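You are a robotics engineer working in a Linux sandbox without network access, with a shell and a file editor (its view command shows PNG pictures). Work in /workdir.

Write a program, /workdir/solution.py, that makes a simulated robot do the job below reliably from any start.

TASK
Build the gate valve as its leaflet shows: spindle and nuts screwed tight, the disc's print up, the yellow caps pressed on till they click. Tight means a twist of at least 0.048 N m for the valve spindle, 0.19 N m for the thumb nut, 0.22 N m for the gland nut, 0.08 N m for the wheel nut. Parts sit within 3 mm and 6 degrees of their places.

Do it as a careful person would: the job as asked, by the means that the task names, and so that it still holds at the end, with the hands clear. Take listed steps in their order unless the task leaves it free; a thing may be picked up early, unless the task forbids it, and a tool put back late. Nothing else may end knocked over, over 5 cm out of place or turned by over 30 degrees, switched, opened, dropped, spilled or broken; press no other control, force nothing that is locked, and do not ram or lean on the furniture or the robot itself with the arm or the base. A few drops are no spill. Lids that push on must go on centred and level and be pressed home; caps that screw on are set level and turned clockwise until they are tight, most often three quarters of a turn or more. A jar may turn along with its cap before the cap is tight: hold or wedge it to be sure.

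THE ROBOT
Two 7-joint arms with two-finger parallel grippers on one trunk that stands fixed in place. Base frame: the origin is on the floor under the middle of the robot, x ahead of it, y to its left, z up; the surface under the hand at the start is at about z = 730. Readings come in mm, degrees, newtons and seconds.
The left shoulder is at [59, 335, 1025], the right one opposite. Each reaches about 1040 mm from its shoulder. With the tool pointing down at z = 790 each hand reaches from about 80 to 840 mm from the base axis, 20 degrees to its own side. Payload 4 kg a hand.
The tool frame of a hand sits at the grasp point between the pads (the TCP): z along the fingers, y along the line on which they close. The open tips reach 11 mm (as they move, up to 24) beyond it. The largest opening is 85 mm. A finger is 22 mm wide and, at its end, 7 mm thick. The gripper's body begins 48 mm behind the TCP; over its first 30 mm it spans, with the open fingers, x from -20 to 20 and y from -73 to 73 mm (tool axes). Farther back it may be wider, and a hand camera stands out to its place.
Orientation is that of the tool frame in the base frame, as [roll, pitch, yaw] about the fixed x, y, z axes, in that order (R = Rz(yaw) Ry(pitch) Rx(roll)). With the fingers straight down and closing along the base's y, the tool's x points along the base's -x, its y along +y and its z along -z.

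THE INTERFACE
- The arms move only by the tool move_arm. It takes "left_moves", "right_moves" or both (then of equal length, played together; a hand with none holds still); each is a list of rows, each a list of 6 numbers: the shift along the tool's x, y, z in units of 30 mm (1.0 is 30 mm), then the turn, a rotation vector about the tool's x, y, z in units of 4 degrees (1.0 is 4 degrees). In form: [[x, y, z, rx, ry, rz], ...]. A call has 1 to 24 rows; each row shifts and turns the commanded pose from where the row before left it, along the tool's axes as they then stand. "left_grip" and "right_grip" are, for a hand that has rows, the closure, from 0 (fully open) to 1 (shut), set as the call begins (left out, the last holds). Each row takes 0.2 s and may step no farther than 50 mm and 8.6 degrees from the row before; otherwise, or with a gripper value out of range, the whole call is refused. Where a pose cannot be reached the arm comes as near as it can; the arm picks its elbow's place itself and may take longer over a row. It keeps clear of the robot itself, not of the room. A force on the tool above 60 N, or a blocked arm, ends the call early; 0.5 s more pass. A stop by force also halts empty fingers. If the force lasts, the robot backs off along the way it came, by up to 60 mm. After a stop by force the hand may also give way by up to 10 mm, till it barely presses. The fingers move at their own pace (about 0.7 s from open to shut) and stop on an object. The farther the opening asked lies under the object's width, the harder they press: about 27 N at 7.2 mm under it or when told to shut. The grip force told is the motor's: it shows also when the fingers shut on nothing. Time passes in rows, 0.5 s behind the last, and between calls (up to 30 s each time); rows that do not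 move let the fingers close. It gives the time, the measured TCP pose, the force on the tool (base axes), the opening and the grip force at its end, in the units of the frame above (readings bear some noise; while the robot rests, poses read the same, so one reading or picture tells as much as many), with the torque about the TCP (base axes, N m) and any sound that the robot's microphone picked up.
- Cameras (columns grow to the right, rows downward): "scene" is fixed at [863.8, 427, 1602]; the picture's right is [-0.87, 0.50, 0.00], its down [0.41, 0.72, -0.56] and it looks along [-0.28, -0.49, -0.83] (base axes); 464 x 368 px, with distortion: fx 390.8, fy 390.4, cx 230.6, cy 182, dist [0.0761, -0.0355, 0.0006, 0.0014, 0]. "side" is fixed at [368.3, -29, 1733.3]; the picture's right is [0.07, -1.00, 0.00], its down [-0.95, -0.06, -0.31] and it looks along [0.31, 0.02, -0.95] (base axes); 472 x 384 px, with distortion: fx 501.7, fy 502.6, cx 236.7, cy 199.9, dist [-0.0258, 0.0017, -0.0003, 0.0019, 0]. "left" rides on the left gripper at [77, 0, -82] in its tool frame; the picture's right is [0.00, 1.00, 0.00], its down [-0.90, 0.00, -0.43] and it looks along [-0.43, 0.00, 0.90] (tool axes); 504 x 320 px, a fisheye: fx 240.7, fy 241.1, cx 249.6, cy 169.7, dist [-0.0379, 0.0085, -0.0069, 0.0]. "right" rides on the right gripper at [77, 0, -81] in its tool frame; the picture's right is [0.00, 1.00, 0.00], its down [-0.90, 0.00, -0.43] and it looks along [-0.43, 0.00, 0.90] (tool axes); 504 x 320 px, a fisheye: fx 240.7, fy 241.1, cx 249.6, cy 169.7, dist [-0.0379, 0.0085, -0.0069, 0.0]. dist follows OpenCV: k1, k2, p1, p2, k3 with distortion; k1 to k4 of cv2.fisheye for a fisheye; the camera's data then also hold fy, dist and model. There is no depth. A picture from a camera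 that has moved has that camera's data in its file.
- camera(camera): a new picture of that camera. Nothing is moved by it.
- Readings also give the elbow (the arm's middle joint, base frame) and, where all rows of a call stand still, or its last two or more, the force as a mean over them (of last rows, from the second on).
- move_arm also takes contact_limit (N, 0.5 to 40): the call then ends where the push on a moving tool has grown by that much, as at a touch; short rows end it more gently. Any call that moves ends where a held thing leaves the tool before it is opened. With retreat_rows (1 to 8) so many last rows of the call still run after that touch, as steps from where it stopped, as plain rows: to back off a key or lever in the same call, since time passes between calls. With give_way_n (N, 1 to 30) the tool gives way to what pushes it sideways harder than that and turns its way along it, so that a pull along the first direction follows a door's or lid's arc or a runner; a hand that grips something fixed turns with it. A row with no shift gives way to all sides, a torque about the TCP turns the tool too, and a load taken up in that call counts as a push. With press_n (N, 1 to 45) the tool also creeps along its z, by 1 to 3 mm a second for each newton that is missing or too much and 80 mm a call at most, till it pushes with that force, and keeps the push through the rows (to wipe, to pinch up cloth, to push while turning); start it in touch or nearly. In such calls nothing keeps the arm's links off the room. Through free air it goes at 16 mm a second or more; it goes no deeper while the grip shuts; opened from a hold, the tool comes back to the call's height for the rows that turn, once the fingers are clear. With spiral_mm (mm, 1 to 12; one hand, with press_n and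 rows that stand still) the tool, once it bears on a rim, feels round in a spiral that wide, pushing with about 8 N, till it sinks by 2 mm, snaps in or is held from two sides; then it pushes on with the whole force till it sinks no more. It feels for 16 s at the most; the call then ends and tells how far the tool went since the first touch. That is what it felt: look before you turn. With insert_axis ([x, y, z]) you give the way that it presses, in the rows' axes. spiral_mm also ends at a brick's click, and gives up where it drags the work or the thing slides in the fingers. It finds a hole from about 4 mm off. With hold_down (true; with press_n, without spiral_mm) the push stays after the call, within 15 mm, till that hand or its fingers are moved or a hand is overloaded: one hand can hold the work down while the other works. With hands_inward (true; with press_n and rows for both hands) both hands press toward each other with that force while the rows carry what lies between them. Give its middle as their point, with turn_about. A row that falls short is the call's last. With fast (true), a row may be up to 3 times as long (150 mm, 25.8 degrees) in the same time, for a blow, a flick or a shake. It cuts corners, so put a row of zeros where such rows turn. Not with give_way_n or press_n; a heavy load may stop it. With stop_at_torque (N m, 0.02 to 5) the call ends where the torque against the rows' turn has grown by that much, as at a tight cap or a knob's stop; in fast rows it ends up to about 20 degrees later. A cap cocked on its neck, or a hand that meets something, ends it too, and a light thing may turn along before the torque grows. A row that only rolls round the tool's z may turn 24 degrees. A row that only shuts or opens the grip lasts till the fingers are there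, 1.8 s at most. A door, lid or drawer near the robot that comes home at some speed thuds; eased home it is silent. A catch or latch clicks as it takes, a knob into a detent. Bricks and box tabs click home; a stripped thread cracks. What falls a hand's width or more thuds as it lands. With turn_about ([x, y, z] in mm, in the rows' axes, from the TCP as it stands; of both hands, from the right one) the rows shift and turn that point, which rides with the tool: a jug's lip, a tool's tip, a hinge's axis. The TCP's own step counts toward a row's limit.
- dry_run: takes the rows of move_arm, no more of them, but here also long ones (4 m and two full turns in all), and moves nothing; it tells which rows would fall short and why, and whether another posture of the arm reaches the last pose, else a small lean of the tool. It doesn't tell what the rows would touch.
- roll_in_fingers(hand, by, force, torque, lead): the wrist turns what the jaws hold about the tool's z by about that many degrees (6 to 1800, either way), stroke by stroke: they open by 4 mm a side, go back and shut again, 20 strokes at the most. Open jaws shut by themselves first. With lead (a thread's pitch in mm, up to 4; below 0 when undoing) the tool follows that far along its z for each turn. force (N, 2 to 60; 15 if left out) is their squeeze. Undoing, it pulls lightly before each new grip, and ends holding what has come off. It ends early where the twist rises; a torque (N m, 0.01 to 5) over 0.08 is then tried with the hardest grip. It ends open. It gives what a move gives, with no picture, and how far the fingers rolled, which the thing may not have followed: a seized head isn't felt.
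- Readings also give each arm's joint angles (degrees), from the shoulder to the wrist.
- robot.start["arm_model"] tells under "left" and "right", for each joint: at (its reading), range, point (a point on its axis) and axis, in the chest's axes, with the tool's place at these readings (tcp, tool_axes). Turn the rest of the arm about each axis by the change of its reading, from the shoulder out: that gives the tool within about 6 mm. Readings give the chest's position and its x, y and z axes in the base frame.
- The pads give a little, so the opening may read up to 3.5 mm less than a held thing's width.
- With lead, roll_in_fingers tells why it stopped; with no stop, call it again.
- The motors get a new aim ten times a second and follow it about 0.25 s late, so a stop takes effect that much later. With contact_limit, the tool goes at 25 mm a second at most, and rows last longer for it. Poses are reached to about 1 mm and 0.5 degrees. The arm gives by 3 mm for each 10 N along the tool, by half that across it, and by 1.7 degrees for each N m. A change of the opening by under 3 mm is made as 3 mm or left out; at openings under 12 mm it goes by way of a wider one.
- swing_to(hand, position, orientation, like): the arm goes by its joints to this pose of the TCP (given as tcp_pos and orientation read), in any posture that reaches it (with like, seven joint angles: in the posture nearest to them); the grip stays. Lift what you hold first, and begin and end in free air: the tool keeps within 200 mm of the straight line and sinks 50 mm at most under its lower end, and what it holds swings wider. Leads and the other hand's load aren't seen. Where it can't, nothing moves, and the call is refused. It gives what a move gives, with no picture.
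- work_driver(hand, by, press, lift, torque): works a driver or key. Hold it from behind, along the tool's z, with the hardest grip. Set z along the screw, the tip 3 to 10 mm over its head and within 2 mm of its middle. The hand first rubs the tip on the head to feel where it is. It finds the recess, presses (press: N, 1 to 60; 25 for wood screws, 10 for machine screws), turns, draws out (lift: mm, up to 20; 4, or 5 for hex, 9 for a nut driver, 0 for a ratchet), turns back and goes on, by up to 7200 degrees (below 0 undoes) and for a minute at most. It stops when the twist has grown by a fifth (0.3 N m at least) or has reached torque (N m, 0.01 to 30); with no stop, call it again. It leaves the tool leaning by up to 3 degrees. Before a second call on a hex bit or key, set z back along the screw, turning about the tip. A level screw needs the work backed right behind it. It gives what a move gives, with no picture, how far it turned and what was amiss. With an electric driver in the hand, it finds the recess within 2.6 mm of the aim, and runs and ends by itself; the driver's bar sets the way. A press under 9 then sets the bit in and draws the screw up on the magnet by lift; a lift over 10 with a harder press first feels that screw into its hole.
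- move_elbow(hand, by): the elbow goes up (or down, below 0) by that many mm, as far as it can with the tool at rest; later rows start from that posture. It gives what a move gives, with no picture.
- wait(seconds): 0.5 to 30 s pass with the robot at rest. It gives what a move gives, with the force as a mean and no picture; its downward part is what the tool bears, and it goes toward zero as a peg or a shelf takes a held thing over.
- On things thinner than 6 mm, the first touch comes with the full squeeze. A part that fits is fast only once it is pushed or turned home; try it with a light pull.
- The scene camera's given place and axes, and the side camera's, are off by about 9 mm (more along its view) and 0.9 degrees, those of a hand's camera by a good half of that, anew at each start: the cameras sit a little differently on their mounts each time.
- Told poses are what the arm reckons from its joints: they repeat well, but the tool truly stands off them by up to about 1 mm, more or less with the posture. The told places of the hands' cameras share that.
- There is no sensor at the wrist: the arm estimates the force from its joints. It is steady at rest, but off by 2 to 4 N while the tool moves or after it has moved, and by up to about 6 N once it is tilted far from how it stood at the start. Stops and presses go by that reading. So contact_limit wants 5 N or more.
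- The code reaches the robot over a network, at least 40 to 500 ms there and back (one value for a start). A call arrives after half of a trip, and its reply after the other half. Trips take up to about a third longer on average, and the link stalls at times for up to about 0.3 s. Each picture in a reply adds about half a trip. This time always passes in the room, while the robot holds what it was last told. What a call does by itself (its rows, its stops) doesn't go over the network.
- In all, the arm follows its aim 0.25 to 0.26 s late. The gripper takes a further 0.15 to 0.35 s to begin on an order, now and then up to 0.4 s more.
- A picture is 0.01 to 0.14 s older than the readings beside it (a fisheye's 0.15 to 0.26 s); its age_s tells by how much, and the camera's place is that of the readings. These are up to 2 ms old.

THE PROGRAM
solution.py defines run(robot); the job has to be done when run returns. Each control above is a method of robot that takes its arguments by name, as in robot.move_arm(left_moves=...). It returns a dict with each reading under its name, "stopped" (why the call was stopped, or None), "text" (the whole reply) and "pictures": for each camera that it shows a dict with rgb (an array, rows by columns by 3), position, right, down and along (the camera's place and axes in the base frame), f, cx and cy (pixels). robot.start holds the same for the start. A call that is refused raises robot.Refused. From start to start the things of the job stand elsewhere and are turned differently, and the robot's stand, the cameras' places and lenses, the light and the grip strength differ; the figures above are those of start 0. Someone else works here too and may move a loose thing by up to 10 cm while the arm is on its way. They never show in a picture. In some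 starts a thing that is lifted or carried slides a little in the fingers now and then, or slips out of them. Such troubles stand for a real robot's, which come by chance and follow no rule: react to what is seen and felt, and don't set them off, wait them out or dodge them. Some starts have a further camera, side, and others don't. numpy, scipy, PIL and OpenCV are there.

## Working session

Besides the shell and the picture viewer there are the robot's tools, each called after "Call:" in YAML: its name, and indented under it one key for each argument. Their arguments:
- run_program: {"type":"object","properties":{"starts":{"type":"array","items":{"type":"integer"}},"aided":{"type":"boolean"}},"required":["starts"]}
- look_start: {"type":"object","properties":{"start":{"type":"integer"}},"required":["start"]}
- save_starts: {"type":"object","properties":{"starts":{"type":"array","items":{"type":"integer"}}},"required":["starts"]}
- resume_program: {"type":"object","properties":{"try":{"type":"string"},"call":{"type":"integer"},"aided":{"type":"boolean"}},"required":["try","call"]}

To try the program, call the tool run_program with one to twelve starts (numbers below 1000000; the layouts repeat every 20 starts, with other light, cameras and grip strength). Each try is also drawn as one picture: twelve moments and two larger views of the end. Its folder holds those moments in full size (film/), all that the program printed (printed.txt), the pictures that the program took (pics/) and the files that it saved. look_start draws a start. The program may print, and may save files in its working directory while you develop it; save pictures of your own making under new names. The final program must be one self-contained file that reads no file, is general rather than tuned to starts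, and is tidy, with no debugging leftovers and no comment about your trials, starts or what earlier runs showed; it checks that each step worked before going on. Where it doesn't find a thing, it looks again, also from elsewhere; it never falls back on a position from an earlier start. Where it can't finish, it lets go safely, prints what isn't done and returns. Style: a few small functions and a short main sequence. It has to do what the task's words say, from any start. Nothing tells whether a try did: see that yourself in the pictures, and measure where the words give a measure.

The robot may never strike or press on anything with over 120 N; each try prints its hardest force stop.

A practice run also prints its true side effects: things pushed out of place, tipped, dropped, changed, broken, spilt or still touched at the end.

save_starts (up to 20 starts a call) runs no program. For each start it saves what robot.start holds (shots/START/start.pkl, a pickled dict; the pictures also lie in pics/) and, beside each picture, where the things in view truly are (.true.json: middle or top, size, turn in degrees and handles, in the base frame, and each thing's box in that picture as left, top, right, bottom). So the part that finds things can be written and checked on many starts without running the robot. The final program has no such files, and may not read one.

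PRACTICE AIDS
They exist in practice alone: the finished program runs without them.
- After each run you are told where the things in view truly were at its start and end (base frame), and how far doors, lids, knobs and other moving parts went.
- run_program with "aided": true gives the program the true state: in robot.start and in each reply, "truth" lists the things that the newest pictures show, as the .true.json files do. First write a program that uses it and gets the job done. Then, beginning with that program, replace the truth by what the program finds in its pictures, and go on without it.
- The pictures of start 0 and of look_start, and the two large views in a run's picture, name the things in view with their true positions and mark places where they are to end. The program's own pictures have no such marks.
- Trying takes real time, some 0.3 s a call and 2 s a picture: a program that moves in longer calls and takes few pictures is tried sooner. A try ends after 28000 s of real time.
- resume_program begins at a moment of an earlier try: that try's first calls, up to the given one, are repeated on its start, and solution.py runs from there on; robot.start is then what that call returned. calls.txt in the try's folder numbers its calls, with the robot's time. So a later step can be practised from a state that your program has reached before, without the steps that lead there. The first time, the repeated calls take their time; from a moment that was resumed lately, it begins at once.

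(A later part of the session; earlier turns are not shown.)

```bash
cd /workdir; cat src/f_skills.py src/g_steps.py; cat tools/harness.py; cat solution.py
```

```text
# ---------------------------------------------------------------- handling

ASIDE = [(r * np.cos(a), r * np.sin(a), 0) for r in (1.2, 2.4, 4) for a in np.radians(range(0, 360, 60))]


def turns(*angles):
    return [(0, 0, sign * angle) for angle in angles for sign in (-1, 1)]


def room(arm, part, pose, heading):
    """How far the open hand keeps from the other things when it takes a part there at this heading."""
    things = [(p.outline, p.pose) for p in arm.parts if p is not part and p.pose is not None]
    things += [(arc(5, 2), post) for post in arm.posts if np.hypot(*(post - pose)[:2]) > 8]
    things += [(TRAY_RIMS[arm.side], arm.tray), (VALVE_HULL, arm.valve)]
    points = np.vstack([placed(*thing)[:, :3] for thing in things])
    ahead, aside, up = ((points - pose[:3] - max(part.grip - CORNER, 0) * UP) @ rz(heading)).T
    gaps = [abs(aside) - part.width / 2 - 15 - 0.3 * up, (0.8 * abs(ahead) - up) / 1.3, ahead - np.where(up < 100, 17, 40)]
    return min(np.max(gaps, axis=0).min(), 5)


def best_grip(arm, part, pose, headings):
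    """The way to take a part that leaves the most room: the hand's heading now, and over the valve."""
    if part.keyed:
        ways = [(wrap(pose[3] + h, 180, -30 * arm.sign), h) for h in headings]
        ways.sort(key=lambda way: abs(way[0] + 30 * arm.sign))
    else:
        ways = [(-arm.sign * h, headings[0]) for h in (20, 45, -5, 70, 95, -30)]
    return max(ways, key=lambda way: room(arm, part, pose, way[0]))


def approach(arm, part, headings):
    """Brings the open hand over a part and sees it from close by."""
    for pose in islice(likely_places(arm, part), 10):
        heading = best_grip(arm, part, pose, headings)[0]
        if room(arm, part, pose, heading) < -10:
            continue
        hover = pose[:3] + UP * max(part.height + 16, 36)
        arm.travel(hover + 45 * UP, heading, part.width + 13)
        arm.lower(hover, 5, 15)
        view = arm.look()
        seen, support = search(view, part.outline, pose, 7, min(part.swing, 10))
        if support > (0.55 if pose is part.pose and part.fell_at is None else 0.7):
            part.pose = np.r_[seen[:3], square_yaw(view, seen) if part.name == 'handwheel' else seen[3]]
            return
    raise Trouble(f'the {part.name} was not found standing within reach')


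def fetch(arm, part, headings):
    """Takes a part and steers by its foot from then on. Gives the heading for the valve."""
    arm.point = pinch_at(part.width)
    approach(arm, part, headings)
    arm.taken_at, later = best_grip(arm, part, part.pose, headings)
    grip, floor = part.pose[:3] + UP * part.grip, floor_under(arm, part.pose) or TABLE
    if grip[2] < floor + CORNER - 1:            # lying flat: the pads' corners go right down to the floor
        grip[2] = floor + CORNER - 0.7
    arm.move([*grip[:2], arm.at[2]], arm.taken_at)
    arm.lower(grip + 5 * UP, 4, 12)
    if arm.lower(grip) > grip[2] + 3:
        raise Trouble(f'the fingers did not get down to the {part.name}')
    arm.grip(0)
    if abs(arm.opening - part.width) > 2:
        part.fell_at = part.pose
        raise Trouble(f'the fingers missed the {part.name}')
    arm.point, arm.load = (part.pose[:3] - arm.tcp) @ arm.axes * [1, 0, 1], part
    arm.move(arm.at + UP * (14 if part.height < 70 else 36), pace=4)
    return later


def carry(arm, part):
    """Takes the load to the front of the valve, no higher than the parts still standing about demand."""
    height = TRAY_TOP + 15 + max(25, *(p.height * (p is not part) for p in arm.parts))
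    front = [arm.valve[0] - 100, arm.valve[1] + 55 * arm.sign, height]
    arm.play(arm.rows_to([*arm.at[:2], height]) + arm.rows_to(front))
    arm.settle()


def see_in_hand(arm, part, heading):
    """Measures how the load sits in the fingers. Gives the heading that squares it to the base frame."""
    if abs(arm.opening - part.width) > 2.2:
        raise Trouble(f'the {part.name} has slid in the fingers')
    if part.name == 'spindle':
        return heading
    view, long = arm.look(), part.swing == 90
    lowest = part.outline[part.outline[:, 2] < part.outline[:, 2].min() + 5]
    expected = np.r_[view.tcp + view.tool_axes @ arm.point, arm.heading - heading]
    pose, support = fit([view], lowest, expected, 'xy', (3, 2, 1.5))
    if long or support < 0.6:
        pose, support = search(view, lowest, expected, 9, 12 * long)
    if long:
        pose, support = fit([view], lowest, pose, 'xyzw', (5, 3, 2, 1.5))
    if support < 0.6:
        return heading
    arm.point = (pose[:3] - view.tcp) @ view.tool_axes
    if part.name == 'bonnet':                 # it swings in the fingers, so the hand leans to bring it upright
        top, support = search(view, NECK, pose, 8)
        ahead = ((top - pose)[:3] @ rz(arm.heading))[0]
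        arm.lean += np.degrees(ahead / (NECK[0, 2] - FLANGE[0, 2])) * (support > 0.55)
    return heading - (pose - expected)[3]


def feel_down(arm, way, heading, probes):
    """Lowers the load along a way: the gates where it has to find its way in, then its rest.
    Where it catches, it is eased and tried a little aside or turned."""
    def at(z, shift):
        return [np.interp(z, way[::-1, 2], way[::-1, k]) + shift[k] for k in (0, 1)] + [z]

    def ease_in(z):
        for probe in probes:
            arm.move(at(z + 2.5, probe), heading + probe[2])
            arm.trim(at(z + 2.5, probe), heading + probe[2])
            if arm.lower(at(z - 4.5, probe), 1) < z - 3:
                return probe
        raise Trouble(f'the {arm.load.name} does not go on')

    def descend(goal, pace, slack=2.0):
        nonlocal heading, shift
        while (z := arm.lower(at(goal, shift), pace)) > goal + slack:
            shift = ease_in(z)
            heading += shift[2]

    arm.move(at(way[0, 2] + 3, (0, 0)), heading)
    for gate in way[:-1, 2]:
        shift = (0, 0)
        if arm.at[2] > gate + 5:
            descend(gate + 3, 3)
        arm.trim(at(gate + 3, shift), heading)
        descend(gate - 5, 1)
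    drop = way[-2, 2] - way[-1, 2]
    with suppress(Slipped):                   # from here it can only fall into its place
        descend(way[-1, 2] - 2, 3 if drop > 25 else 1.5, 2 + min(drop / 2, 5))


def put_back(arm):
    """Frees the hand, setting what it holds down where it came from."""
    part = arm.load
    if part:
        arm.move([*arm.at[:2], max(arm.at[2], SPINDLE_TOP + 10)], pace=5)
        arm.travel(part.pose[:3] + 40 * UP, arm.taken_at)
        arm.lower(part.pose[:3] - UP)
    arm.grip(min(max(arm.opening, 10) + 12, 85))
    arm.point = pinch_at(arm.opening)
    arm.move([*arm.at[:2], CRUISE])


def touch(arm, at, heading, gap=13, force=9):
    """Sets the fingertips down on a face, either side of the rod through it. Gives the height where they stop."""
    arm.point = np.array([-11, 0, finger_tip(gap)])
    arm.move(at[:3] + 12 * UP, heading)
    arm.trim(at[:3] + 12 * UP, heading)
    arm.grip(gap)
    height = arm.lower(at[:3] - UP * (1 + force / 4), 1, force)
    arm.move(arm.at + 12 * UP)
    return height


def right_spindle(arm):
    """Stands the spindle upright, which may lean while the bonnet is off, by pinching it from two sides."""
    centre = arm.on_valve(0, 897)
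    arm.point = pinch_at(10)
    arm.travel(centre, -90, 45)
    for heading in (-90, 0):
        arm.move(centre, heading)
        arm.grip(0)
        if abs(arm.opening - 10) > 2.5:
            raise Trouble('the spindle is not felt in its place')
        arm.grip(36)


def stroke(arm, part, centre, sweep, sink=0.0, slow=False):
    """Grips a part, turns it clockwise about its upright axis, lets go and turns back. Tells if the grip held."""
    pause, below = STILL * (4 if slow else 2), centre - sink * UP
    closing = arm.rows_to(centre, attitude(sweep[0])) + pause
    arm.play(closing + arm.rows_to(below, attitude(sweep[1]), turn_pace=2.5 if slow else 15), 0, fast=not slow)
    held = abs(arm.opening - part.width) < 2.5
    arm.play(pause + arm.rows_to(below, attitude(sweep[0]), turn_pace=21.5) + STILL, part.width + 9, fast=True)
    arm.settle(0.7)
    return held
# ---------------------------------------------------------------- the steps

@dataclass
class Step:
    """A part's way onto the valve, in heights of its foot: it finds its way in at each of its `gates`, is lowered
    to `rest` and ends at `seat`."""
    side: str
    name: str
    fasten: callable
    y: float                                  # along the valve, from the spindle
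    gates: tuple
    rest: float
    seat: float
    headings: tuple                           # of the hand
    guide: tuple                              # the outline and the foot's height of what shows its place
    thread: tuple = None                      # pitch, turning hand, its headings from and to, slow strokes


def see_place(arm, step, heading, outline, foot):
    """Looks down on a step's place with the hand as it will work there. Gives the view and the outline's pose."""
    for above in (10, 30):
        arm.travel(arm.on_valve(step.y, max(step.gates[-1], STUD_TOP) + above), heading, 45)
        view = arm.look()
        pose, support = search(view, outline, arm.on_valve(step.y, foot), 4, 30 * (outline is WHEEL))
        if support > 0.4:
            return view, pose
    raise Trouble(f'the place for the {step.name} is not as it should be')


def take_aim(arm, step, heading):
    """Gives a part's way onto the valve: by what lies there, and by the end of the rod where that shows."""
    view, centre = see_place(arm, step, heading, *step.guide)
    way = np.array([[*centre[:2], z] for z in (*step.gates, step.rest)])
    if step.gates[0] == STUD_TOP:
        to_stud = (arm.on_valve(step.y or -STUD_Y, 0) - arm.on_valve(step.y, 0))[:3]
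        end, contrast = bright_spot(view, way[0] + to_stud, 3.0, 2.5)
        if contrast > 25:
            way[:, :2] = (end - to_stud)[:2]
    elif step.gates[0] == SPINDLE_TOP:
        if step.gates[-1] < SPINDLE_TOP:
            arm.play(arm.rows_to(way[0] + 10 * UP) + STILL)
            view = arm.look()
        end, contrast = bright_spot(view, way[0], 1.9, 2.5 if step.seat > STUD_TOP else 8)
        if contrast > 30:
            way[way[:, 2] > 890, :2] = end[:2]
    return way


def check_level(arm, part, centre):
    """Sees that the gasket has not tipped in the fingers, as it does where a stud has missed its hole."""
    expected = np.r_[centre[:2], arm.at[2], arm.valve[3]]
    pose, support = fit([arm.look()], part.outline, expected, 'xyw', (3, 2, 1.5))
    if support < 0.6 or abs(pose - expected).max() > 1.5:
        raise Trouble(f'the {part.name} is not on both studs')


def put_on(arm, part, step):
    """Fetches a part and lowers it to its rest, still held. Gives the place of its axis."""
    if part.name in ('thrust washer', 'bonnet'):
        right_spindle(arm)
    arm.point = pinch_at(part.width)
    ways = {heading: take_aim(arm, step, heading) for heading in step.headings}
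    heading = fetch(arm, part, step.headings)
    way = ways[heading]
    if part.name == 'wedge':                  # it leans in its tray, and so in the fingers
        way[:, 0] -= 2.3, 0.5
    carry(arm, part)
    heading = see_in_hand(arm, part, heading) + arm.valve[3] * part.keyed
    arm.travel(way[0] + 8 * UP, heading)
    probes = turns(2, 4) * part.keyed + ASIDE + turns(*range(7, 47, 3)) * (part.name == 'handwheel')
    feel_down(arm, way, heading, probes)
    if part.name == 'gasket' and arm.load:
        check_level(arm, part, way[-1])
    arm.parts.remove(part)
    return arm.valve if part.name == 'spindle' else way[-1]


def let_go(arm, part):
    arm.grip(part.width + 12)
    arm.point = pinch_at(part.width)


def check_seat(arm, part, step):
    """Sees from above that a part lies on its seat."""
    seat = arm.on_valve(step.y, step.seat)
    for above, aside in ((12, 0), (40, -20)):
        height = max(step.gates[0], step.seat + part.height, STUD_TOP) + above
        arm.play(arm.rows_to([*arm.at[:2], height]) + arm.rows_to([seat[0] + aside, seat[1], height]))
        if search(arm.look(), part.outline, seat, 3, min(part.swing, 30))[1] > (0.55 if part.swing == 90 else 0.35):
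            return
    raise Trouble(f'the {part.name} is not seen on its seat')


def lay(arms, part, step, axis):
    let_go(arms[step.side], part)
    check_seat(arms[step.side], part, step)


def pack(arms, part, step, axis):
    """Lets a ring drop into the bonnet's neck, and pushes it in if it has stuck at the rim."""
    arm = arms[step.side]
    let_go(arm, part)
    if all(touch(arm, np.r_[axis[:2], NECK_TOP], heading, force=12) > NECK_TOP + 3 for heading in (-27, -90, 0, -60)):
        raise Trouble(f'the {part.name} sticks out of the neck')


def snap(arms, part, step, axis):
    """Presses a cap on till it clicks."""
    arm = arms[step.side]
    clicked = False
    for _ in range(5):
        arm.move(np.r_[axis[:2], (arm.aim[0] + arm.aim[1] @ arm.point)[2] - 3], pace=0.5)
        if clicked := bool(arm.heard):
            break
    let_go(arm, part)
    top = touch(arm, np.r_[axis[:2], step.seat + part.height], arm.heading, 0, 9 if clicked else 25)
    if not clicked and top > step.seat + part.height + 1:
        print(f'the {part.name} did not click')
    arm.grip(30)
    arm.point = pinch_at(part.width)
    check_seat(arm, part, step)


def screw(arms, part, step, axis):
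    """Turns a part down its thread, feels that it is down, and tightens it till the pads slip."""
    arm = arms[step.side]
    pitch, side, sweep, slow = step.thread
    if side == step.side:
        arm.move(arm.at - 0.3 * UP, sweep[1])
    let_go(arm, part)
    if side != step.side:
        arm.park()
        arm = arms[side]
        arm.point = pinch_at(part.width)
        axis = see_place(arm, step, np.mean(sweep), part.outline, step.rest)[1]
        arm.grip(part.width + 9)
    foot, sink = step.rest, pitch * (sweep[0] - sweep[1]) / 360
    face = step.seat + (28 if part.name == 'spindle' else part.height)
    for _ in range(3):
        arm.move([*axis[:2], arm.at[2]], sweep[0])
        arm.move([*axis[:2], foot + part.grip], pace=10)
        arm.trim([*axis[:2], foot + part.grip], sweep[0])
        for _ in range(int((foot - step.seat) / sink - 0.5)):
            stroke(arm, part, np.r_[axis[:2], foot + part.grip], sweep, min(sink, foot - step.seat))
            foot = max(foot - sink, step.seat)
        foot += touch(arm, np.r_[axis[:2], face], np.mean(sweep)) - face
        arm.grip(part.width + 9)
        arm.point = pinch_at(part.width)
        if foot < step.seat + 2:
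            break
    else:
        raise Trouble(f'the {part.name} does not go down its thread')
    centre = np.r_[axis[:2], step.seat + part.grip]
    arm.move([*axis[:2], max(arm.at[2], centre[2])], sweep[0])
    arm.move(centre, pace=10)
    arm.trim(centre, sweep[0])
    for _ in range(slow + 3):
        slow -= stroke(arm, part, centre, sweep, slow=True)
        if not slow:
            return
    raise Trouble(f'the fingers keep losing the {part.name}')


ON_STUD, ON_SPINDLE = (STUD_TOP,), (SPINDLE_TOP,)
LEAFLET = [
    Step('left', 'wedge', lay, 0, (807,), 750, 750, (-27,), (BODY, TABLE)),
    Step('left', 'spindle', screw, 0, (824,), 814, 806, (0,), (WEDGE, 750), (2.0, 'left', (25, -80), 3)),
    Step('left', 'gasket', lay, 0, ON_STUD, 838, 807.5, (-90,), (BODY, TABLE)),
    Step('left', 'thrust washer', lay, 0, ON_SPINDLE, 860, 834, (-27,), (GASKET, 807.5)),
    Step('left', 'bonnet', lay, 0, (SPINDLE_TOP, 897.5, STUD_TOP), 810.5, 810.5, (-27,), (GASKET, 807.5)),
    Step('right', 'washer 1', lay, STUD_Y, ON_STUD, 830, 820, (-18,), (placed(FLANGE, (0, -STUD_Y, 0, 0)), 810.5)),
    Step('right', 'washer 2', lay, -STUD_Y, ON_STUD, 830, 820, (45,), (placed(FLANGE, (0, STUD_Y, 0, 0)), 810.5)),
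    Step('right', 'thumb nut 1', screw, STUD_Y, ON_STUD, 829.5, 822, (-18,), (arc(8.8, 2), 820), (1.25, 'left', (-8, -93), 7)),
    Step('right', 'thumb nut 2', screw, -STUD_Y, ON_STUD, 829.5, 822, (90,), (arc(8.8, 2), 820), (1.25, 'right', (90, 8), 7)),
    Step('right', 'cap 1', snap, STUD_Y, ON_STUD, 840, 838.5, (-18,), (THUMB_NUT, 822)),
    Step('right', 'cap 2', snap, -STUD_Y, ON_STUD, 840, 838.5, (45,), (THUMB_NUT, 822)),
    *[Step('left', f'packing ring {k}', pack, 0, ON_SPINDLE, 879.5, 846 + 6 * k, (-27,), (NECK, 810.5)) for k in (1, 2, 3)],
    Step('right', 'gland', lay, 0, ON_SPINDLE, 870, 869.5, (20,), (NECK, 810.5)),
    Step('right', 'gland nut', screw, 0, ON_SPINDLE, 872.5, 866.5, (90,), (GLAND, 869.5), (1.5, 'right', (90, -15), 5)),
    Step('right', 'handwheel', lay, 0, ON_SPINDLE, 899.7, 899.7, (30, 90), (GLAND_NUT, 866.5)),
    Step('right', 'disc', lay, 0, ON_SPINDLE, 915.5, 909, (20,), (WHEEL, 900)),
    Step('right', 'wheel nut', screw, 0, ON_SPINDLE, 917, 911, (90,), (DISC, 909), (1.0, 'right', (90, -15), 6))]


def do(arms, step):
    """One step of the leaflet, begun afresh where it fails."""
    arm = arms[step.side]
    part = next(p for p in arm.parts if p.name == step.name)
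    for other in arms.values():
        if other is not arm:
            other.park()
    for attempts_left in reversed(range(4)):
        try:
            axis = put_on(arm, part, step)
            break
        except Trouble as trouble:
            print(f'{trouble}; trying again' if attempts_left else trouble)
            put_back(arm)
    else:
        raise Trouble(f'the {part.name} could not be put on')
    step.fasten(arms, part, step, axis)


def run(robot):
    arms = {side: Arm(robot, side, parts) for side, parts in make_kit().items()}
    to_do = list(LEAFLET)
    try:
        for side in ('right', 'left'):
            for arm in arms.values():
                arm.park()
            survey(arms[side])
        while to_do:
            do(arms, to_do[0])
            to_do.pop(0)
    except (Trouble, robot.Refused) as trouble:
        print(f'Stopped: {trouble}. Not done: {", ".join(step.name for step in to_do)}.')
    for arm in arms.values():
        if not arm.parked:
            put_back(arm)
            arm.park()
"""runs the sources with logging; RESUME=(run dir, step index) continues from a checkpoint"""
import sys; sys.path.insert(0,'/workdir/tools')
import dev,pickle,traceback,numpy as np,shutil,glob
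GO_ON=True; DROP={}; SEED=0
def instrument(m,robot):
    out=open('trace.txt','w',buffering=1)
    def say(*a): print(f'#{robot.n} t{robot.t:.0f}',*a,file=out)
    m.print=lambda *a:(print(f'#{robot.n}',*a),say('PRINT',*a))
    dev.keep(m,robot)
    def wrap(owner,name,show):
        f=getattr(owner,name)
        def g(*a,**k):
            r=f(*a,**k)
            try: s=show(r,*a,**k)
            except Exception as e: s=f'(log error {e})'
            if s: say(name,s)
            return r
        setattr(owner,name,g)
    who=lambda:sys._getframe(3).f_code.co_name
    wrap(m,'search',lambda r,v,o,p,*a:f'{who()} v{v.n} d{r[0]-np.array(p,float)} s{r[1]:.2f}')
    wrap(m,'fit',lambda r,v,o,p,*a:f'v{v[0].n} d{r[0]-np.array(p,float)} s{r[1]:.2f}' if who() in('see_in_hand','check_level') else '')
    wrap(m,'bright_spot',lambda r,v,p,*a:f'v{v.n} d{r[0][:2]-p[:2]} c{r[1]:.0f}')
    places=m.likely_places
    def logged_places(arm,part):
        for pose in places(arm,part): say('place',part.name,pose); yield pose
    m.likely_places=logged_places
    carry=m.carry; rng=np.random.default_rng(int(abs(robot.start['left_tcp_pos'][0])*10)+SEED); done=set()
    def dropping(arm,part):
        if part.name in done or rng.random()>=DROP.get(part.name.rstrip(' 123'),DROP.get('',0)): done.add(part.name); return carry(arm,part)
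        done.add(part.name); play=arm.play; got=[]; aim=arm.aim
        arm.play=lambda rows,*a,**k:got.extend(rows); arm.settle=lambda *a:None; carry(arm,part); del arm.play,arm.settle
        k=int(rng.integers(0,len(got)+1)); g={arm.side+'_grip':float(1-min(part.width+12,85)/85)}
        if k: robot.move_arm(**{arm.side+'_moves':got[:k]})
        arm.read(robot.move_arm(**{arm.side+'_moves':(got[k:k+3] or m.STILL)},**g)); arm.settle(1.0); say('DROPPED',part.name,arm.at)
        arm.move(arm.at+60*m.UP,opening=0)
    m.carry=dropping
    wrap(m,'see_in_hand',lambda r,a,p,*x:f'{p.name} lean{a.lean:.1f} heading{r:.1f}' if p.swing else '')
    wrap(m,'calibrate',lambda r,a,*x:f'{r} mount{a.mount} tray{a.tray} valve{a.valve}')
    wrap(m,'touch',lambda r,a,at,*x,**k:f'{r-at[2]:+.1f} {a.heard}')
    wrap(m,'fetch',lambda r,a,p,*x:f'{p.name} w{a.opening} h{a.heading:.0f} point{a.point} later{r}')
    wrap(m.Arm,'lower',lambda r,a,g,*x,**k:f'{who()} z{r:.1f} ({r-g[2]:+.1f}) xy{a.at[:2]-np.array(g[:2])} F{np.array(a.reply[a.side+"_force"])}'+(' STOP' if a.reply['stopped'] else '') if who()!='approach' and (who()!='fetch' or a.reply['stopped']) else '')
    look=m.Arm.look
    def spy(arm):
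        v=look(arm)
        if robot.truth: pickle.dump(robot.truth,open(f't{robot.n:04d}.pkl','wb'))
        return v
    m.Arm.look=spy
    do=m.do
    def logged(arms,step):
        k=m.LEAFLET.index(step) if step in m.LEAFLET else -1; k=ALL.index(step)
        rs=[a.robot for a in arms.values()]
        for a in arms.values(): a.robot=None; a.reply={q:v for q,v in a.reply.items() if q!='pictures'}
        pickle.dump((robot.n,arms),open(f'ck{k:02d}.pkl','wb'))
        for a in arms.values(): a.robot=robot
        say(f'==== {k} {step.name}')
        try: do(arms,step)
        except m.Trouble as e:
            if not GO_ON or k<5: raise
            m.print('FAILED',step.name,e)
            for a in arms.values():
                if not a.parked: m.put_back(a)
    ALL=list(m.LEAFLET); m.do=logged
    return say
def main(robot,resume=None,upto=None):
    m=dev.load(); robot=dev.Spy(robot); say=instrument(m,robot)
    open('src.py','w').write(''.join(open(f).read() for f in sorted(glob.glob('/workdir/src/?_*.py'))))
    if upto is not None: m.LEAFLET=m.LEAFLET[:upto]
    try:
        if resume is None: m.run(robot)
        else:
            robot.n,arms=pickle.load(open(f'/workdir/runs/{resume[0]}/ck{resume[1]:02d}.pkl','rb'))
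            for a in arms.values(): a.robot=robot
            try:
                for s in m.LEAFLET[resume[1]:]: m.do(arms,s)
            except m.Trouble as e: m.print('Stopped',e)
            for a in arms.values():
                if not a.parked: m.put_back(a); a.park()
    except Exception: traceback.print_exc(file=sys.stdout)
    print(f'end #{robot.n} t{robot.t:.0f}')
import sys; sys.path.insert(0,'/workdir/tools')
import harness
def run(robot): harness.main(robot)
```

```bash
cd /workdir; ls runs/041_start72 | head -30; grep -n "left the tool" -r runs/041_start*/log.txt | cut -c1-420 | head -20; echo; tail -20 runs/041_start72/trace.txt; cat tools/dev.py
```

```text
calls.txt
ck00.pkl
ck01.pkl
ck02.pkl
ck03.pkl
ck04.pkl
ck05.pkl
ck06.pkl
ck07.pkl
ck08.pkl
ck09.pkl
ck10.pkl
ck11.pkl
ck12.pkl
ck13.pkl
ck14.pkl
ck15.pkl
ck16.pkl
ck17.pkl
ck18.pkl
film
film.png
log.txt
pics
printed.txt
solution.py
src.py
trace.txt
v0010.pkl
v0013.pkl
runs/041_start72/log.txt:55:55 t106.5 move_arm left 10 {} p 707.3 307.5 863.4 o 179.9 -38.2 -26.5 F -1.3 -0.8 -2.2 T 0.28 -0.27 0.05 w 0.0 g 18.5 q -23 44 -24 98 -28 10 62 stopped in row 9 (left hand): the held thing left the tool; the commanded pose is now the measured one
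runs/041_start72/log.txt:849:850 t2028.0 move_arm right 2 {} p 638.9 -75.9 811.4 o 179.9 -37.9 34.0 F -3.0 -1.2 -0.8 T 0.31 -0.63 -0.10 w 27.2 g 1.6 q 9 45 -15 106 -1 -7 19 stopped in row 2 (right hand): the held thing left the tool; the commanded pose is now the measured one
runs/041_start77/log.txt:433:433 t947.6 move_arm right 7 {} p 682.6 -156.1 816.6 o -180.0 -37.8 19.8 F 0.9 2.5 0.6 T -0.41 0.18 -0.17 w 0.0 g 34.1 q 6 45 -11 104 -27 -7 36 stopped in row 5 (right hand): the held thing left the tool; the commanded pose is now the measured one

#872 t2057 search see_place v872 d[ -4.24  -4.04   0.   -13.62] s0.28
#872 t2057 PRINT the place for the disc is not as it should be; trying again
#878 t2063 search see_place v878 d[ 4.66 -4.    0.   -0.42] s0.35
#882 t2067 search see_place v882 d[ -1.25   4.64   0.   -31.96] s0.27
#882 t2067 PRINT the place for the disc is not as it should be; trying again
#888 t2073 search see_place v888 d[ 3.83 -3.61  0.    0.42] s0.36
#892 t2077 search see_place v892 d[  5.75   4.98   0.   -29.96] s0.32
#892 t2077 PRINT the place for the disc is not as it should be
#894 t2080 PRINT FAILED disc the disc could not be put on
#896 t2082 ==== 18 wheel nut
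#900 t2088 search see_place v900 d[-0.25  0.71  0.    0.  ] s0.57
#900 t2088 bright_spot v900 d[-1.6 -0.2] c52
#900 t2088 place wheel nut [ 641.26 -339.78  748.     -6.53]
#905 t2098 search approach v905 d[ 0.24 -0.5   0.    0.  ] s1.00
#910 t2106 fetch wheel nut w19.5 h45 point[-11.54   0.    26.52] later90
#912 t2108 fit v912 d[-0.45  0.3   0.    0.  ] s1.00
#918 t2119 lower descend z918.8 (-0.2) xy[-0.29  0.29] F[-1.   0.3 -0.2]
#919 t2120 lower descend z917.3 (+2.3) xy[-0.16  0.24] F[-1.9 -0.7  1.3]
#968 t2310 lower touch z923.9 (+4.1) xy[ 1.2  -0.08] F[-3.1 -2.8  2.6]
#969 t2311 touch +0.9 
"""development harness: loads the sources, logs calls, keeps pictures and checkpoints"""
import sys,pickle,time,glob,os,types
import numpy as np
def load():
    m=types.ModuleType('valve'); sys.modules['valve']=m
    exec(compile(''.join(open(f).read() for f in sorted(glob.glob('/workdir/src/?_*.py'))),'valve.py','exec'),m.__dict__); return m
np.set_printoptions(suppress=True,precision=2,linewidth=170)
def odd(r): return [l[:230] for l in r['text'].split('\n') if l and not l.startswith(('left','right','chest','time','force stops','stops so far'))]
class Spy:
    def __init__(s,robot,n0=0): s.r=robot; s.start=robot.start; s.Refused=robot.Refused; s.n=n0; s.t=robot.start.get('time_s',0); s.log=open('log.txt','w',buffering=1); s.truth=None
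    def __getattr__(s,k):
        if k.startswith('__'): raise AttributeError(k)
        f=getattr(s.r,k)
        def call(**a):
            try: r=f(**a)
            except s.Refused as e: s.n+=1; print(s.n,'REFUSED',k,str(e)[:200]); raise
            s.n+=1; s.t=r.get('time_s',s.t)
            if 'truth' in r: s.truth=r['truth']
            h=a.get('hand') or ('left' if 'left_moves' in a else 'right')
            if k!='camera':
                g=lambda q,n=1:' '.join(f'{v:.{n}f}' for v in r[h+'_'+q])
                opt={q:(round(v,2) if isinstance(v,float) else v) for q,v in a.items() if q not in('left_moves','right_moves','hand','position','orientation','like','insert_axis')}
                print(s.n,f"t{s.t:.1f}",k,h,len(a.get(h+'_moves',[])),opt,'p',g('tcp_pos'),'o',g('orientation'),'F',g('force'),'T',g('torque',2),'w',r[h+'_gripper_width'],'g',r[h+'_gripper_force'],'q',g('joint angles',0),*odd(r),file=s.log)
            else: print(s.n,'camera',a['camera'],file=s.log)
            return r
        return call
def keep(m,robot):
    """saves every view as v###.pkl"""
    look=m.Arm.look
    def spy(arm):
        v=look(arm); v.n=robot.n; pickle.dump(dict(pic=v.lens,cit=arm.camera_in_tool,w=arm.opening,mount=arm.mount,side=arm.side),open(f'v{robot.n:04d}.pkl','wb')); return v
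    m.Arm.look=spy
def view(m,path,mount=None):
    d=pickle.load(open(path,'rb')); return m.View(d['pic'],d['cit'],d['w'],d['mount'] if mount is None else mount)
def overlay(v,outs,s=2,at=None,half=60,mask=False,text=None):
    import cv2
    im=v.rgb.astype(np.uint8).copy()
    if mask: im[v.clear==0]=im[v.clear==0]//2+np.array([0,0,90],np.uint8)
    im=cv2.resize(im,None,fx=s,fy=s,interpolation=cv2.INTER_CUBIC)
    for o in outs:
        for u in v.project(o[:,:3]): cv2.circle(im,(int((u[0]+.5)*s),int((u[1]+.5)*s)),1,(0,255,0),-1)
    if at is not None:
        u=v.project(np.array([at[:3]],float))[0]; im=cv2.getRectSubPix(im,(2*half*s,2*half*s),(float((u[0]+.5)*s),float((u[1]+.5)*s)))
    if text: cv2.putText(im,text,(2,12),0,0.45,(255,0,255),1)
    return im
def save(ims,name='m.png',cols=None):
    from PIL import Image
    cols=cols or len(ims); h=max(i.shape[0] for i in ims); w=max(i.shape[1] for i in ims); W=np.zeros((h*((len(ims)+cols-1)//cols),w*cols,3),np.uint8)
    for k,i in enumerate(ims): W[(k//cols)*h:(k//cols)*h+i.shape[0],(k%cols)*w:(k%cols)*w+i.shape[1]]=i
    Image.fromarray(W).save('/workdir/view/'+name)
def checkpoint(robot,arms,name):
    rs=[a.robot for a in arms]
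    for a in arms: a.robot=None; a.reply={k:v for k,v in a.reply.items() if k!='pictures'}
    pickle.dump((robot.n,arms),open(f'ck_{name}.pkl','wb'))
    for a,r in zip(arms,rs): a.robot=r
    print(f'== {name}: call {robot.n} t{robot.t:.0f}')
def restore(robot,path):
    n,arms=pickle.load(open('/workdir/runs/'+path,'rb')); robot.n=n
    for a in arms: a.robot=robot
    return arms
def truth(robot,*names):
    r=robot.camera(camera='scene'); print('   truth',[(t['name'][-8:],*[int(c) for c in t['centre']],int(t['yaw']),t['tilt']) for t in r.get('truth',[]) if t['name'] in names and abs(t['centre'][0]-740)<40 and abs(t['centre'][1]+20)<90])
def st(A,tag):
    print(f"{tag} #{A.robot.n} t{A.robot.t:.0f} at{A.at} F{A.force} T{A.torque} w{A.opening}",*odd(A.reply))
```

```bash
cd /workdir; awk '/==== 4 bonnet/,/==== 5/' runs/041_start67/trace.txt | cut -c1-170 | grep -v "ease_in" | head -90
```

```text
#207 t473 ==== 4 bonnet
#220 t499 search see_place v220 d[-0.21 -0.54  0.    0.  ] s0.86
#222 t501 bright_spot v222 d[-2.6  0.8] c55
#226 t506 place bonnet [567.02  43.59 730.    11.52]
#231 t517 search approach v231 d[0.   0.15 0.   0.2 ] s0.91
#236 t524 fetch bonnet w25.6 h-15 point[-42.24   0.    65.74] later-27
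#238 t526 fit v238 d[ 2.41 -1.75  0.    0.  ] s0.86
#238 t526 search see_in_hand v238 d[ 3.03 -1.52  0.   -1.1 ] s1.00
#238 t526 fit v238 d[ 0.04  0.08  0.12 -0.09] s1.00
#238 t526 search see_in_hand v238 d[-3.28  0.19  0.    0.  ] s0.74
#238 t526 see_in_hand bonnet lean34.7 heading-25.8
#244 t537 lower descend z919.4 (+0.4) xy[-0.28 -0.03] F[-2.7 -0.7 -4.1]
#245 t539 lower descend z900.6 (+0.1) xy[-0.58 -1.23] F[-1.7 -0.5 -4.1]
#247 t543 lower descend z892.9 (+0.4) xy[-0.39  1.04] F[-1.7 -0.8 -4.1]
#248 t547 lower descend z849.5 (+0.5) xy[ 0.17 -0.18] F[-3.2 -0.4 -3.2]
#251 t553 lower descend z848.1 (+7.1) xy[1.53 0.05] F[-1.4 -2.   1.2] STOP
#338 t698 PRINT the bonnet does not go on; trying again
#343 t714 lower put_back z731.9 (+2.9) xy[ 0.4  -0.69] F[-2.8  0.4  1.4]
#358 t747 search see_place v358 d[-0.33  0.13  0.    0.  ] s0.93
#360 t749 bright_spot v360 d[-1.  -0.8] c53
#360 t749 place bonnet [567.02  43.74 730.    11.71]
#365 t758 search approach v365 d[ -0.71   1.08   0.   -11.66] s0.56
#370 t767 fetch bonnet w25.6 h-27 point[-41.43  -0.    65.44] later-27
#372 t769 fit v372 d[ 2.6  -2.51  0.    0.  ] s0.81
#372 t769 search see_in_hand v372 d[ 3.68 -2.52  0.   -1.46] s1.00
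#372 t769 fit v372 d[-0.11 -0.17 -0.56  0.14] s1.00
#372 t769 search see_in_hand v372 d[-3.57  2.25  0.    0.  ] s0.82
#372 t769 see_in_hand bonnet lean33.7 heading-25.7
#378 t781 lower descend z919.3 (+0.3) xy[-0.65  0.69] F[-1.6 -0.9 -4.6]
#379 t783 lower descend z899.9 (-0.6) xy[-0.96  0.79] F[-1.1  0.6 -5.2]
#381 t787 lower descend z893.2 (+0.7) xy[-1.23 -0.35] F[-1.   0.9 -5.2]
#382 t790 lower descend z850.5 (+1.5) xy[-0.97  1.08] F[-1.3 -1.2 -2.9]
#385 t797 lower descend z848.4 (+7.4) xy[ 0.67 -0.1 ] F[-1.4 -1.3  0.8] STOP
#465 t936 PRINT the bonnet does not go on; trying again
#471 t954 lower put_back z731.9 (+2.9) xy[0.12 0.12] F[-2.5 -0.6 -4.7] STOP
#486 t985 search see_place v486 d[-0.13 -0.44  0.    0.  ] s0.93
#488 t987 bright_spot v488 d[-0.8 -0.8] c61
#488 t987 place bonnet [566.31  44.83 730.     0.06]
#493 t996 search approach v493 d[  0.9   -1.11   0.   -11.7 ] s0.88
#498 t1004 fetch bonnet w25.6 h-38 point[-41.47   0.    64.57] later-27
#500 t1005 fit v500 d[ 1.52 -2.38  0.    0.  ] s0.79
#500 t1005 search see_in_hand v500 d[ 2.75 -2.58  0.   -1.62] s1.00
#500 t1005 fit v500 d[-0.07 -0.24 -0.77  0.03] s1.00
#500 t1005 search see_in_hand v500 d[-3.31  2.76  0.    0.  ] s0.79
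#500 t1005 see_in_hand bonnet lean33.6 heading-25.4
#506 t1018 lower descend z918.2 (-0.8) xy[-0.5   0.48] F[-1.6 -0.4 -5.5]
#507 t1020 lower descend z900.4 (-0.1) xy[-0.7   0.28] F[-1.6 -0.6 -4.1]
#509 t1024 lower descend z892.0 (-0.5) xy[0.39 0.54] F[-2.3 -0.7 -3.4]
#510 t1027 lower descend z849.1 (+0.1) xy[-0.11  1.5 ] F[-1.8 -1.7 -4.3]
#513 t1033 lower descend z847.3 (+6.3) xy[0.85 0.07] F[-0.3 -1.1  5.2]
#597 t1179 PRINT the bonnet does not go on; trying again
#602 t1194 lower put_back z731.5 (+2.5) xy[0.05 0.29] F[-2.9 -0.3  0.8]
#617 t1226 search see_place v617 d[-0.16 -0.14  0.    0.  ] s0.93
#619 t1228 bright_spot v619 d[-0.2 -0.2] c60
#619 t1228 place bonnet [567.21  43.71 730.   -11.64]
#624 t1236 search approach v624 d[  0.55  -0.91   0.   -11.8 ] s0.89
#629 t1244 fetch bonnet w25.6 h-50 point[-42.13   0.    65.45] later-27
#631 t1246 fit v631 d[-0.03 -1.    0.    0.  ] s0.86
#631 t1246 search see_in_hand v631 d[ 0.73 -1.33  0.   -1.19] s0.98
#631 t1246 fit v631 d[-0.23 -0.23 -1.01  0.15] s1.00
#631 t1246 search see_in_hand v631 d[-1.42  1.18  0.    0.  ] s0.72
#631 t1246 see_in_hand bonnet lean36.1 heading-26.0
#637 t1258 lower descend z918.9 (-0.1) xy[ 0.31 -0.07] F[-2.5 -2.1 -3.6]
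#638 t1260 lower descend z900.5 (-0.0) xy[-1.41  0.39] F[-3.  -1.4 -4.4]
#640 t1263 lower descend z892.9 (+0.4) xy[ 0.56 -0.28] F[-2.9 -1.6 -3.5]
#641 t1267 lower descend z849.9 (+0.9) xy[0.44 0.46] F[-2.6 -1.8 -3.2]
#643 t1271 lower descend z842.7 (+1.7) xy[ 0.18 -0.15] F[-2.4 -1.3 -5.9]
#644 t1274 lower descend z812.1 (+3.6) xy[ 1.48 -0.56] F[-1.9  0.  -1.5]
#647 t1278 search check_seat v647 d[ 0.28 -0.1   0.   -0.2 ] s0.96
#647 t1278 ==== 5 washer 1
```

```bash
cd /workdir; for s in 74 75 76 66; do echo "=== $s"; awk '/==== 1 spindle/,/==== 3/' runs/041_start$s/trace.txt | cut -c1-170 | head -70; done
```

```text
=== 74
#67 t133 ==== 1 spindle
#71 t140 search see_place v71 d[-0.65 -0.32  0.    0.  ] s1.00
#71 t140 place spindle [728.96 237.5  748.     4.51]
#76 t150 search approach v76 d[0.43 0.85 0.   0.  ] s1.00
#81 t160 fetch spindle w9.9 h5 point[-57.26   0.    86.1 ] later0
#88 t173 lower descend z819.3 (+0.3) xy[0.36 0.01] F[ 0.5 -0.6 -1.1]
#89 t175 lower descend z813.6 (+1.6) xy[ 0.34 -0.06] F[-0.2 -0.5  1.6]
#124 t304 lower touch z833.9 (+3.1) xy[ 0.9  -0.53] F[0.8 1.4 4.5]
#125 t306 touch -0.1 
#138 t362 ==== 2 gasket
#142 t372 search see_place v142 d[-0.22 -0.7   0.    0.  ] s0.77
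#142 t372 bright_spot v142 d[-0.4 -0.4] c57
#142 t372 place gasket [569.07 229.91 757.     4.51]
#147 t386 search approach v147 d[-0.03  0.51  0.    0.07] s1.00
#152 t396 fetch gasket w58.0 h-85 point[-7.27 -0.   16.28] later-90
#154 t399 fit v154 d[-1.08 -0.62  0.    0.  ] s0.94
#154 t399 search see_in_hand v154 d[-1.06 -0.62  0.   -0.04] s0.94
#154 t399 fit v154 d[-0.05 -0.06 -0.32  0.09] s0.95
#154 t399 see_in_hand gasket lean38.0 heading-90.0
#160 t416 lower descend z846.2 (+5.2) xy[0.46 0.39] F[-0.6  2.6  6.4]
#163 t420 lower ease_in z847.9 (+6.2) xy[ 0.15 -0.47] F[-1.8  1.8  6.3]
#166 t426 lower ease_in z846.6 (+4.9) xy[0.53 0.36] F[-1.8  1.7  5.8]
#169 t431 lower ease_in z842.2 (+0.5) xy[ 0.63 -0.22] F[-0.1  1.1  1. ]
#170 t432 lower descend z842.2 (+1.2) xy[ 0.63 -0.22] F[0.6 1.7 0.8]
#171 t434 lower descend z836.8 (+0.8) xy[ 0.3  -0.82] F[-1.   1.2  1.3]
#172 t434 fit v172 d[ 0.35  1.1   0.   -0.88] s0.69
#175 t438 search check_seat v175 d[ 3.59 -2.01  0.   -3.6 ] s0.44
#177 t440 search check_seat v177 d[-1.11 -2.53  0.    1.67] s0.46
#177 t440 PRINT Stopped: the gasket is not seen on its seat. Not done: gasket, thrust washer, bonnet, washer 1, washer 2, thumb nut 1, thumb nut 2, cap 1, cap 2, packing 
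=== 75
#67 t131 ==== 1 spindle
#71 t137 search see_place v71 d[-2.36  0.93  0.    0.  ] s0.93
#71 t137 place spindle [762.77 253.46 748.    -1.11]
#76 t146 search approach v76 d[-0.81 -1.16  0.    0.  ] s0.74
#81 t156 fetch spindle w10.0 h-1 point[-57.19   0.    86.26] later0
#88 t169 lower descend z819.3 (+0.3) xy[ 1.02 -0.02] F[-1.  -0.5 -0.5]
#89 t171 lower descend z813.9 (+1.9) xy[0.12 0.11] F[-1.  -1.1  2.6]
#124 t297 lower touch z833.3 (+2.5) xy[ 1.18 -0.5 ] F[-1.  -1.   5.3]
#125 t299 touch -0.7 
#138 t354 ==== 2 gasket
#142 t364 search see_place v142 d[-0.77  0.69  0.    0.  ] s0.84
#142 t364 bright_spot v142 d[-0.2 -0.6] c75
#142 t364 place gasket [602.89 261.55 757.    -1.11]
#147 t379 search approach v147 d[0.01 0.15 0.   0.04] s1.00
#152 t388 fetch gasket w58.0 h-91 point[-6.57  0.   16.43] later-90
#154 t391 fit v154 d[-1.13  0.37  0.    0.  ] s0.87
#154 t391 search see_in_hand v154 d[-1.14  0.37  0.    0.02] s0.87
#154 t391 fit v154 d[-0.01 -0.05 -0.3  -0.03] s0.85
#154 t391 see_in_hand gasket lean38.0 heading-90.0
#160 t405 lower descend z846.3 (+5.3) xy[ 0.76 -0.41] F[-2.1 -0.2  5.3]
#163 t409 lower ease_in z846.4 (+4.6) xy[0.72 0.32] F[0.8 0.  4.3]
#166 t414 lower ease_in z846.4 (+4.6) xy[0.78 0.32] F[-1.9  0.1  3. ]
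#169 t418 lower ease_in z846.8 (+5.0) xy[ 0.93 -0.35] F[-2.1  0.5  4.8]
#172 t422 lower ease_in z846.2 (+4.4) xy[-0.11 -0.54] F[-1.9  0.9  3.3]
#175 t427 lower ease_in z846.7 (+4.9) xy[ 0.11 -0.91] F[-1.4  0.3  2.6]
#178 t431 lower ease_in z846.6 (+4.8) xy[ 0.43 -0.45] F[-2.8  0.6  5.7]
#181 t437 lower ease_in z846.6 (+4.8) xy[ 0.92 -0.38] F[-2.  -0.4  3.5]
#184 t442 lower ease_in z846.9 (+5.1) xy[ 0.82 -0.41] F[-2.1  0.1  4.6]
#187 t446 lower ease_in z846.7 (+4.9) xy[ 0.73 -0.77] F[-1.6 -1.2  4. ]
#190 t451 lower ease_in z846.7 (+4.9) xy[ 0.33 -0.87] F[-0.2  0.1  4.2]
#193 t456 lower ease_in z846.6 (+4.8) xy[ 0.33 -1.58] F[-1.6  1.   3.9]
#196 t460 lower ease_in z846.4 (+4.6) xy[-0.07 -0.59] F[-2.   0.2  4.1]
#200 t467 lower ease_in z846.6 (+4.8) xy[ 0.74 -0.21] F[0.  0.7 4. ]
#203 t471 lower ease_in z846.4 (+4.6) xy[ 0.52 -0.13] F[-0.9  0.5  5.6]
#206 t476 lower ease_in z846.5 (+4.7) xy[ 0.06 -0.63] F[-1.1  0.4  3.3]
#209 t481 lower ease_in z846.6 (+4.8) xy[ 0.16 -1.13] F[-1.4  1.1  4. ]
#212 t485 lower ease_in z846.4 (+4.6) xy[ 0.98 -1.28] F[-0.1 -1.1  4.1]
#215 t489 lower ease_in z846.4 (+4.6) xy[ 0.4  -0.66] F[-1.7 -1.2  4.5]
#218 t494 lower ease_in z846.5 (+4.7) xy[ 0.46 -0.8 ] F[-0.8  0.3  5.3]
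#221 t498 lower ease_in z846.1 (+4.3) xy[ 0.71 -0.85] F[-2.5  1.1  3.9]
#224 t502 lower ease_in z846.5 (+4.7) xy[ 0.8  -1.04] F[-0.8 -0.3  4.2]
#227 t507 lower ease_in z846.5 (+4.7) xy[ 0.47 -0.43] F[-1.9  0.   4.3]
#227 t507 PRINT the gasket does not go on; trying again
#232 t528 lower put_back z757.4 (+1.4) xy[0.15 0.13] F[-0.4 -0.8 -1.4]
#238 t543 search see_place v238 d[-0.59  0.54  0.    0.  ] s0.83
#238 t543 bright_spot v238 d[-0.2 -0.4] c65
#238 t543 place gasket [602.9  261.7  757.    -1.07]
#244 t553 search approach v244 d[ 0.68  2.87  0.   -6.53] s1.00
#249 t562 fetch gasket w58.0 h-98 point[-6.25 -0.   16.42] later-90
#251 t564 fit v251 d[-0.81  0.95  0.    0.  ] s0.85
#251 t564 search see_in_hand v251 d[-0.86  0.96  0.    0.13] s0.86
#251 t564 fit v251 d[-0.1  -0.24 -0.62  0.05] s0.93
#251 t564 see_in_hand gasket lean38.0 heading-90.2
#257 t575 lower descend z841.0 (-0.0) xy[0.2  0.39] F[-0.9 -0.7 -0.5]
#258 t577 lower descend z835.3 (-0.7) xy[0.27 0.49] F[-0.6 -1.3  0.1]
#259 t577 fit v259 d[-0.18  0.17  0.   -0.46] s0.71
#262 t580 search check_seat v262 d[0.1  0.27 0.   0.12] s0.85
#262 t580 ==== 3 thrust washer
=== 76
#67 t139 ==== 1 spindle
#71 t145 search see_place v71 d[-2.33 -0.25  0.    0.  ] s0.96
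#71 t145 place spindle [771.64 240.91 748.   -17.53]
#76 t154 search approach v76 d[-1.05  0.52  0.    0.  ] s0.77
#81 t165 fetch spindle w9.9 h-18 point[-57.29  -0.    86.22] later0
#88 t178 lower descend z819.4 (+0.4) xy[ 0.19 -0.58] F[-2.   0.8  1.1]
#89 t180 lower descend z814.0 (+2.0) xy[ 0.49 -0.13] F[-3.5  0.8  3.4]
#124 t314 lower touch z833.1 (+2.4) xy[ 1.27 -0.67] F[-3.2 -0.2  1.7]
#125 t316 touch -0.9 
#138 t373 ==== 2 gasket
#142 t382 search see_place v142 d[-0.27  0.66  0.    0.  ] s0.84
#142 t382 bright_spot v142 d[ 0.  -0.4] c53
#142 t382 place gasket [620.58 293.88 757.   -17.53]
#147 t396 search approach v147 d[ 0.37  0.6   0.   -0.04] s1.00
#152 t406 fetch gasket w58.0 h-108 point[-6.48 -0.   16.62] later-90
#154 t408 fit v154 d[-0.17 -0.26  0.    0.  ] s0.77
#154 t408 search see_in_hand v154 d[-0.1  -0.26  0.   -0.2 ] s0.78
#154 t408 fit v154 d[-0.18 -0.02 -0.81  0.1 ] s0.86
#154 t408 see_in_hand gasket lean38.0 heading-89.9
#160 t423 lower descend z840.7 (-0.3) xy[0.21 0.1 ] F[-2.6 -0.3 -2.8]
#161 t424 lower descend z835.7 (-0.3) xy[ 0.23 -0.2 ] F[-2.8  1.2 -1.7]
#162 t424 fit v162 d[ 0.23  0.01  0.   -0.92] s0.50
#162 t424 PRINT the gasket is not on both studs; trying again
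#167 t446 lower put_back z757.8 (+1.8) xy[0.61 0.19] F[-2.  -0.9  1.2]
#173 t461 search see_place v173 d[-0.03  0.54  0.    0.  ] s0.84
#173 t461 bright_spot v173 d[ 0.  -0.4] c48
#173 t461 place gasket [620.95 294.48 757.   -17.57]
#178 t475 search approach v178 d[ 1.17  0.62  0.   -0.52] s1.00
#183 t484 fetch gasket w58.0 h-108 point[-6.55 -0.   16.96] later-90
#185 t487 fit v185 d[-0.05 -0.47  0.    0.  ] s0.84
#185 t487 search see_in_hand v185 d[ 0.01 -0.46  0.   -0.16] s0.86
#185 t487 fit v185 d[-0.15 -0.02 -0.7   0.11] s0.87
#185 t487 see_in_hand gasket lean38.0 heading-90.0
#191 t501 lower descend z841.7 (+0.7) xy[-0.02 -0.16] F[-1.8  1.  -1.4]
#192 t503 lower descend z836.3 (+0.3) xy[ 0.08 -0.06] F[-2.   1.3 -0.5]
#193 t503 fit v193 d[0.14 0.   0.   0.58] s0.87
#196 t506 search check_seat v196 d[-0.05  0.89  0.    0.34] s0.91
#196 t506 ==== 3 thrust washer
=== 66
#67 t129 ==== 1 spindle
#71 t136 search see_place v71 d[-2.17 -0.36  0.    0.  ] s0.96
#71 t136 place spindle [759.33 241.23 748.    -8.88]
#76 t144 search approach v76 d[-0.76  0.29  0.    0.  ] s0.88
#81 t155 fetch spindle w9.9 h-9 point[-58.4   -0.    86.36] later0
#88 t167 lower descend z819.1 (+0.1) xy[ 0.67 -0.2 ] F[ 2.4  0.9 -0.3]
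#89 t169 lower descend z814.0 (+2.0) xy[ 0.43 -0.4 ] F[ 2.3 -0.1  4.5]
#124 t294 lower touch z833.4 (+2.7) xy[ 0.88 -0.49] F[0.8 1.1 3. ]
#125 t294 touch -0.6 
#138 t349 ==== 2 gasket
#142 t359 search see_place v142 d[0.62 0.51 0.   0.  ] s0.85
#142 t359 bright_spot v142 d[ 0.2 -0.4] c77
#142 t359 place gasket [602.02 270.87 757.    -8.88]
#147 t372 search approach v147 d[ 0.54  0.81  0.   -0.12] s1.00
#152 t382 fetch gasket w57.9 h-99 point[-7.44  0.   15.89] later-90
#154 t385 fit v154 d[ 0.43 -0.59  0.    0.  ] s0.77
#154 t385 search see_in_hand v154 d[ 0.31 -0.53  0.    0.2 ] s0.76
#154 t385 fit v154 d[-0.07 -0.19 -0.89  0.16] s0.85
#154 t385 see_in_hand gasket lean38.0 heading-90.4
#160 t400 lower descend z841.5 (+0.5) xy[0.15 0.11] F[0.8 1.3 1.8]
#161 t402 lower descend z836.2 (+0.2) xy[0.25 0.01] F[0.9 1.1 0.8]
#162 t402 fit v162 d[-0.26  0.7   0.   -0.13] s0.89
#165 t404 search check_seat v165 d[ 0.89  1.27  0.   -0.06] s0.91
#165 t404 ==== 3 thrust washer
```

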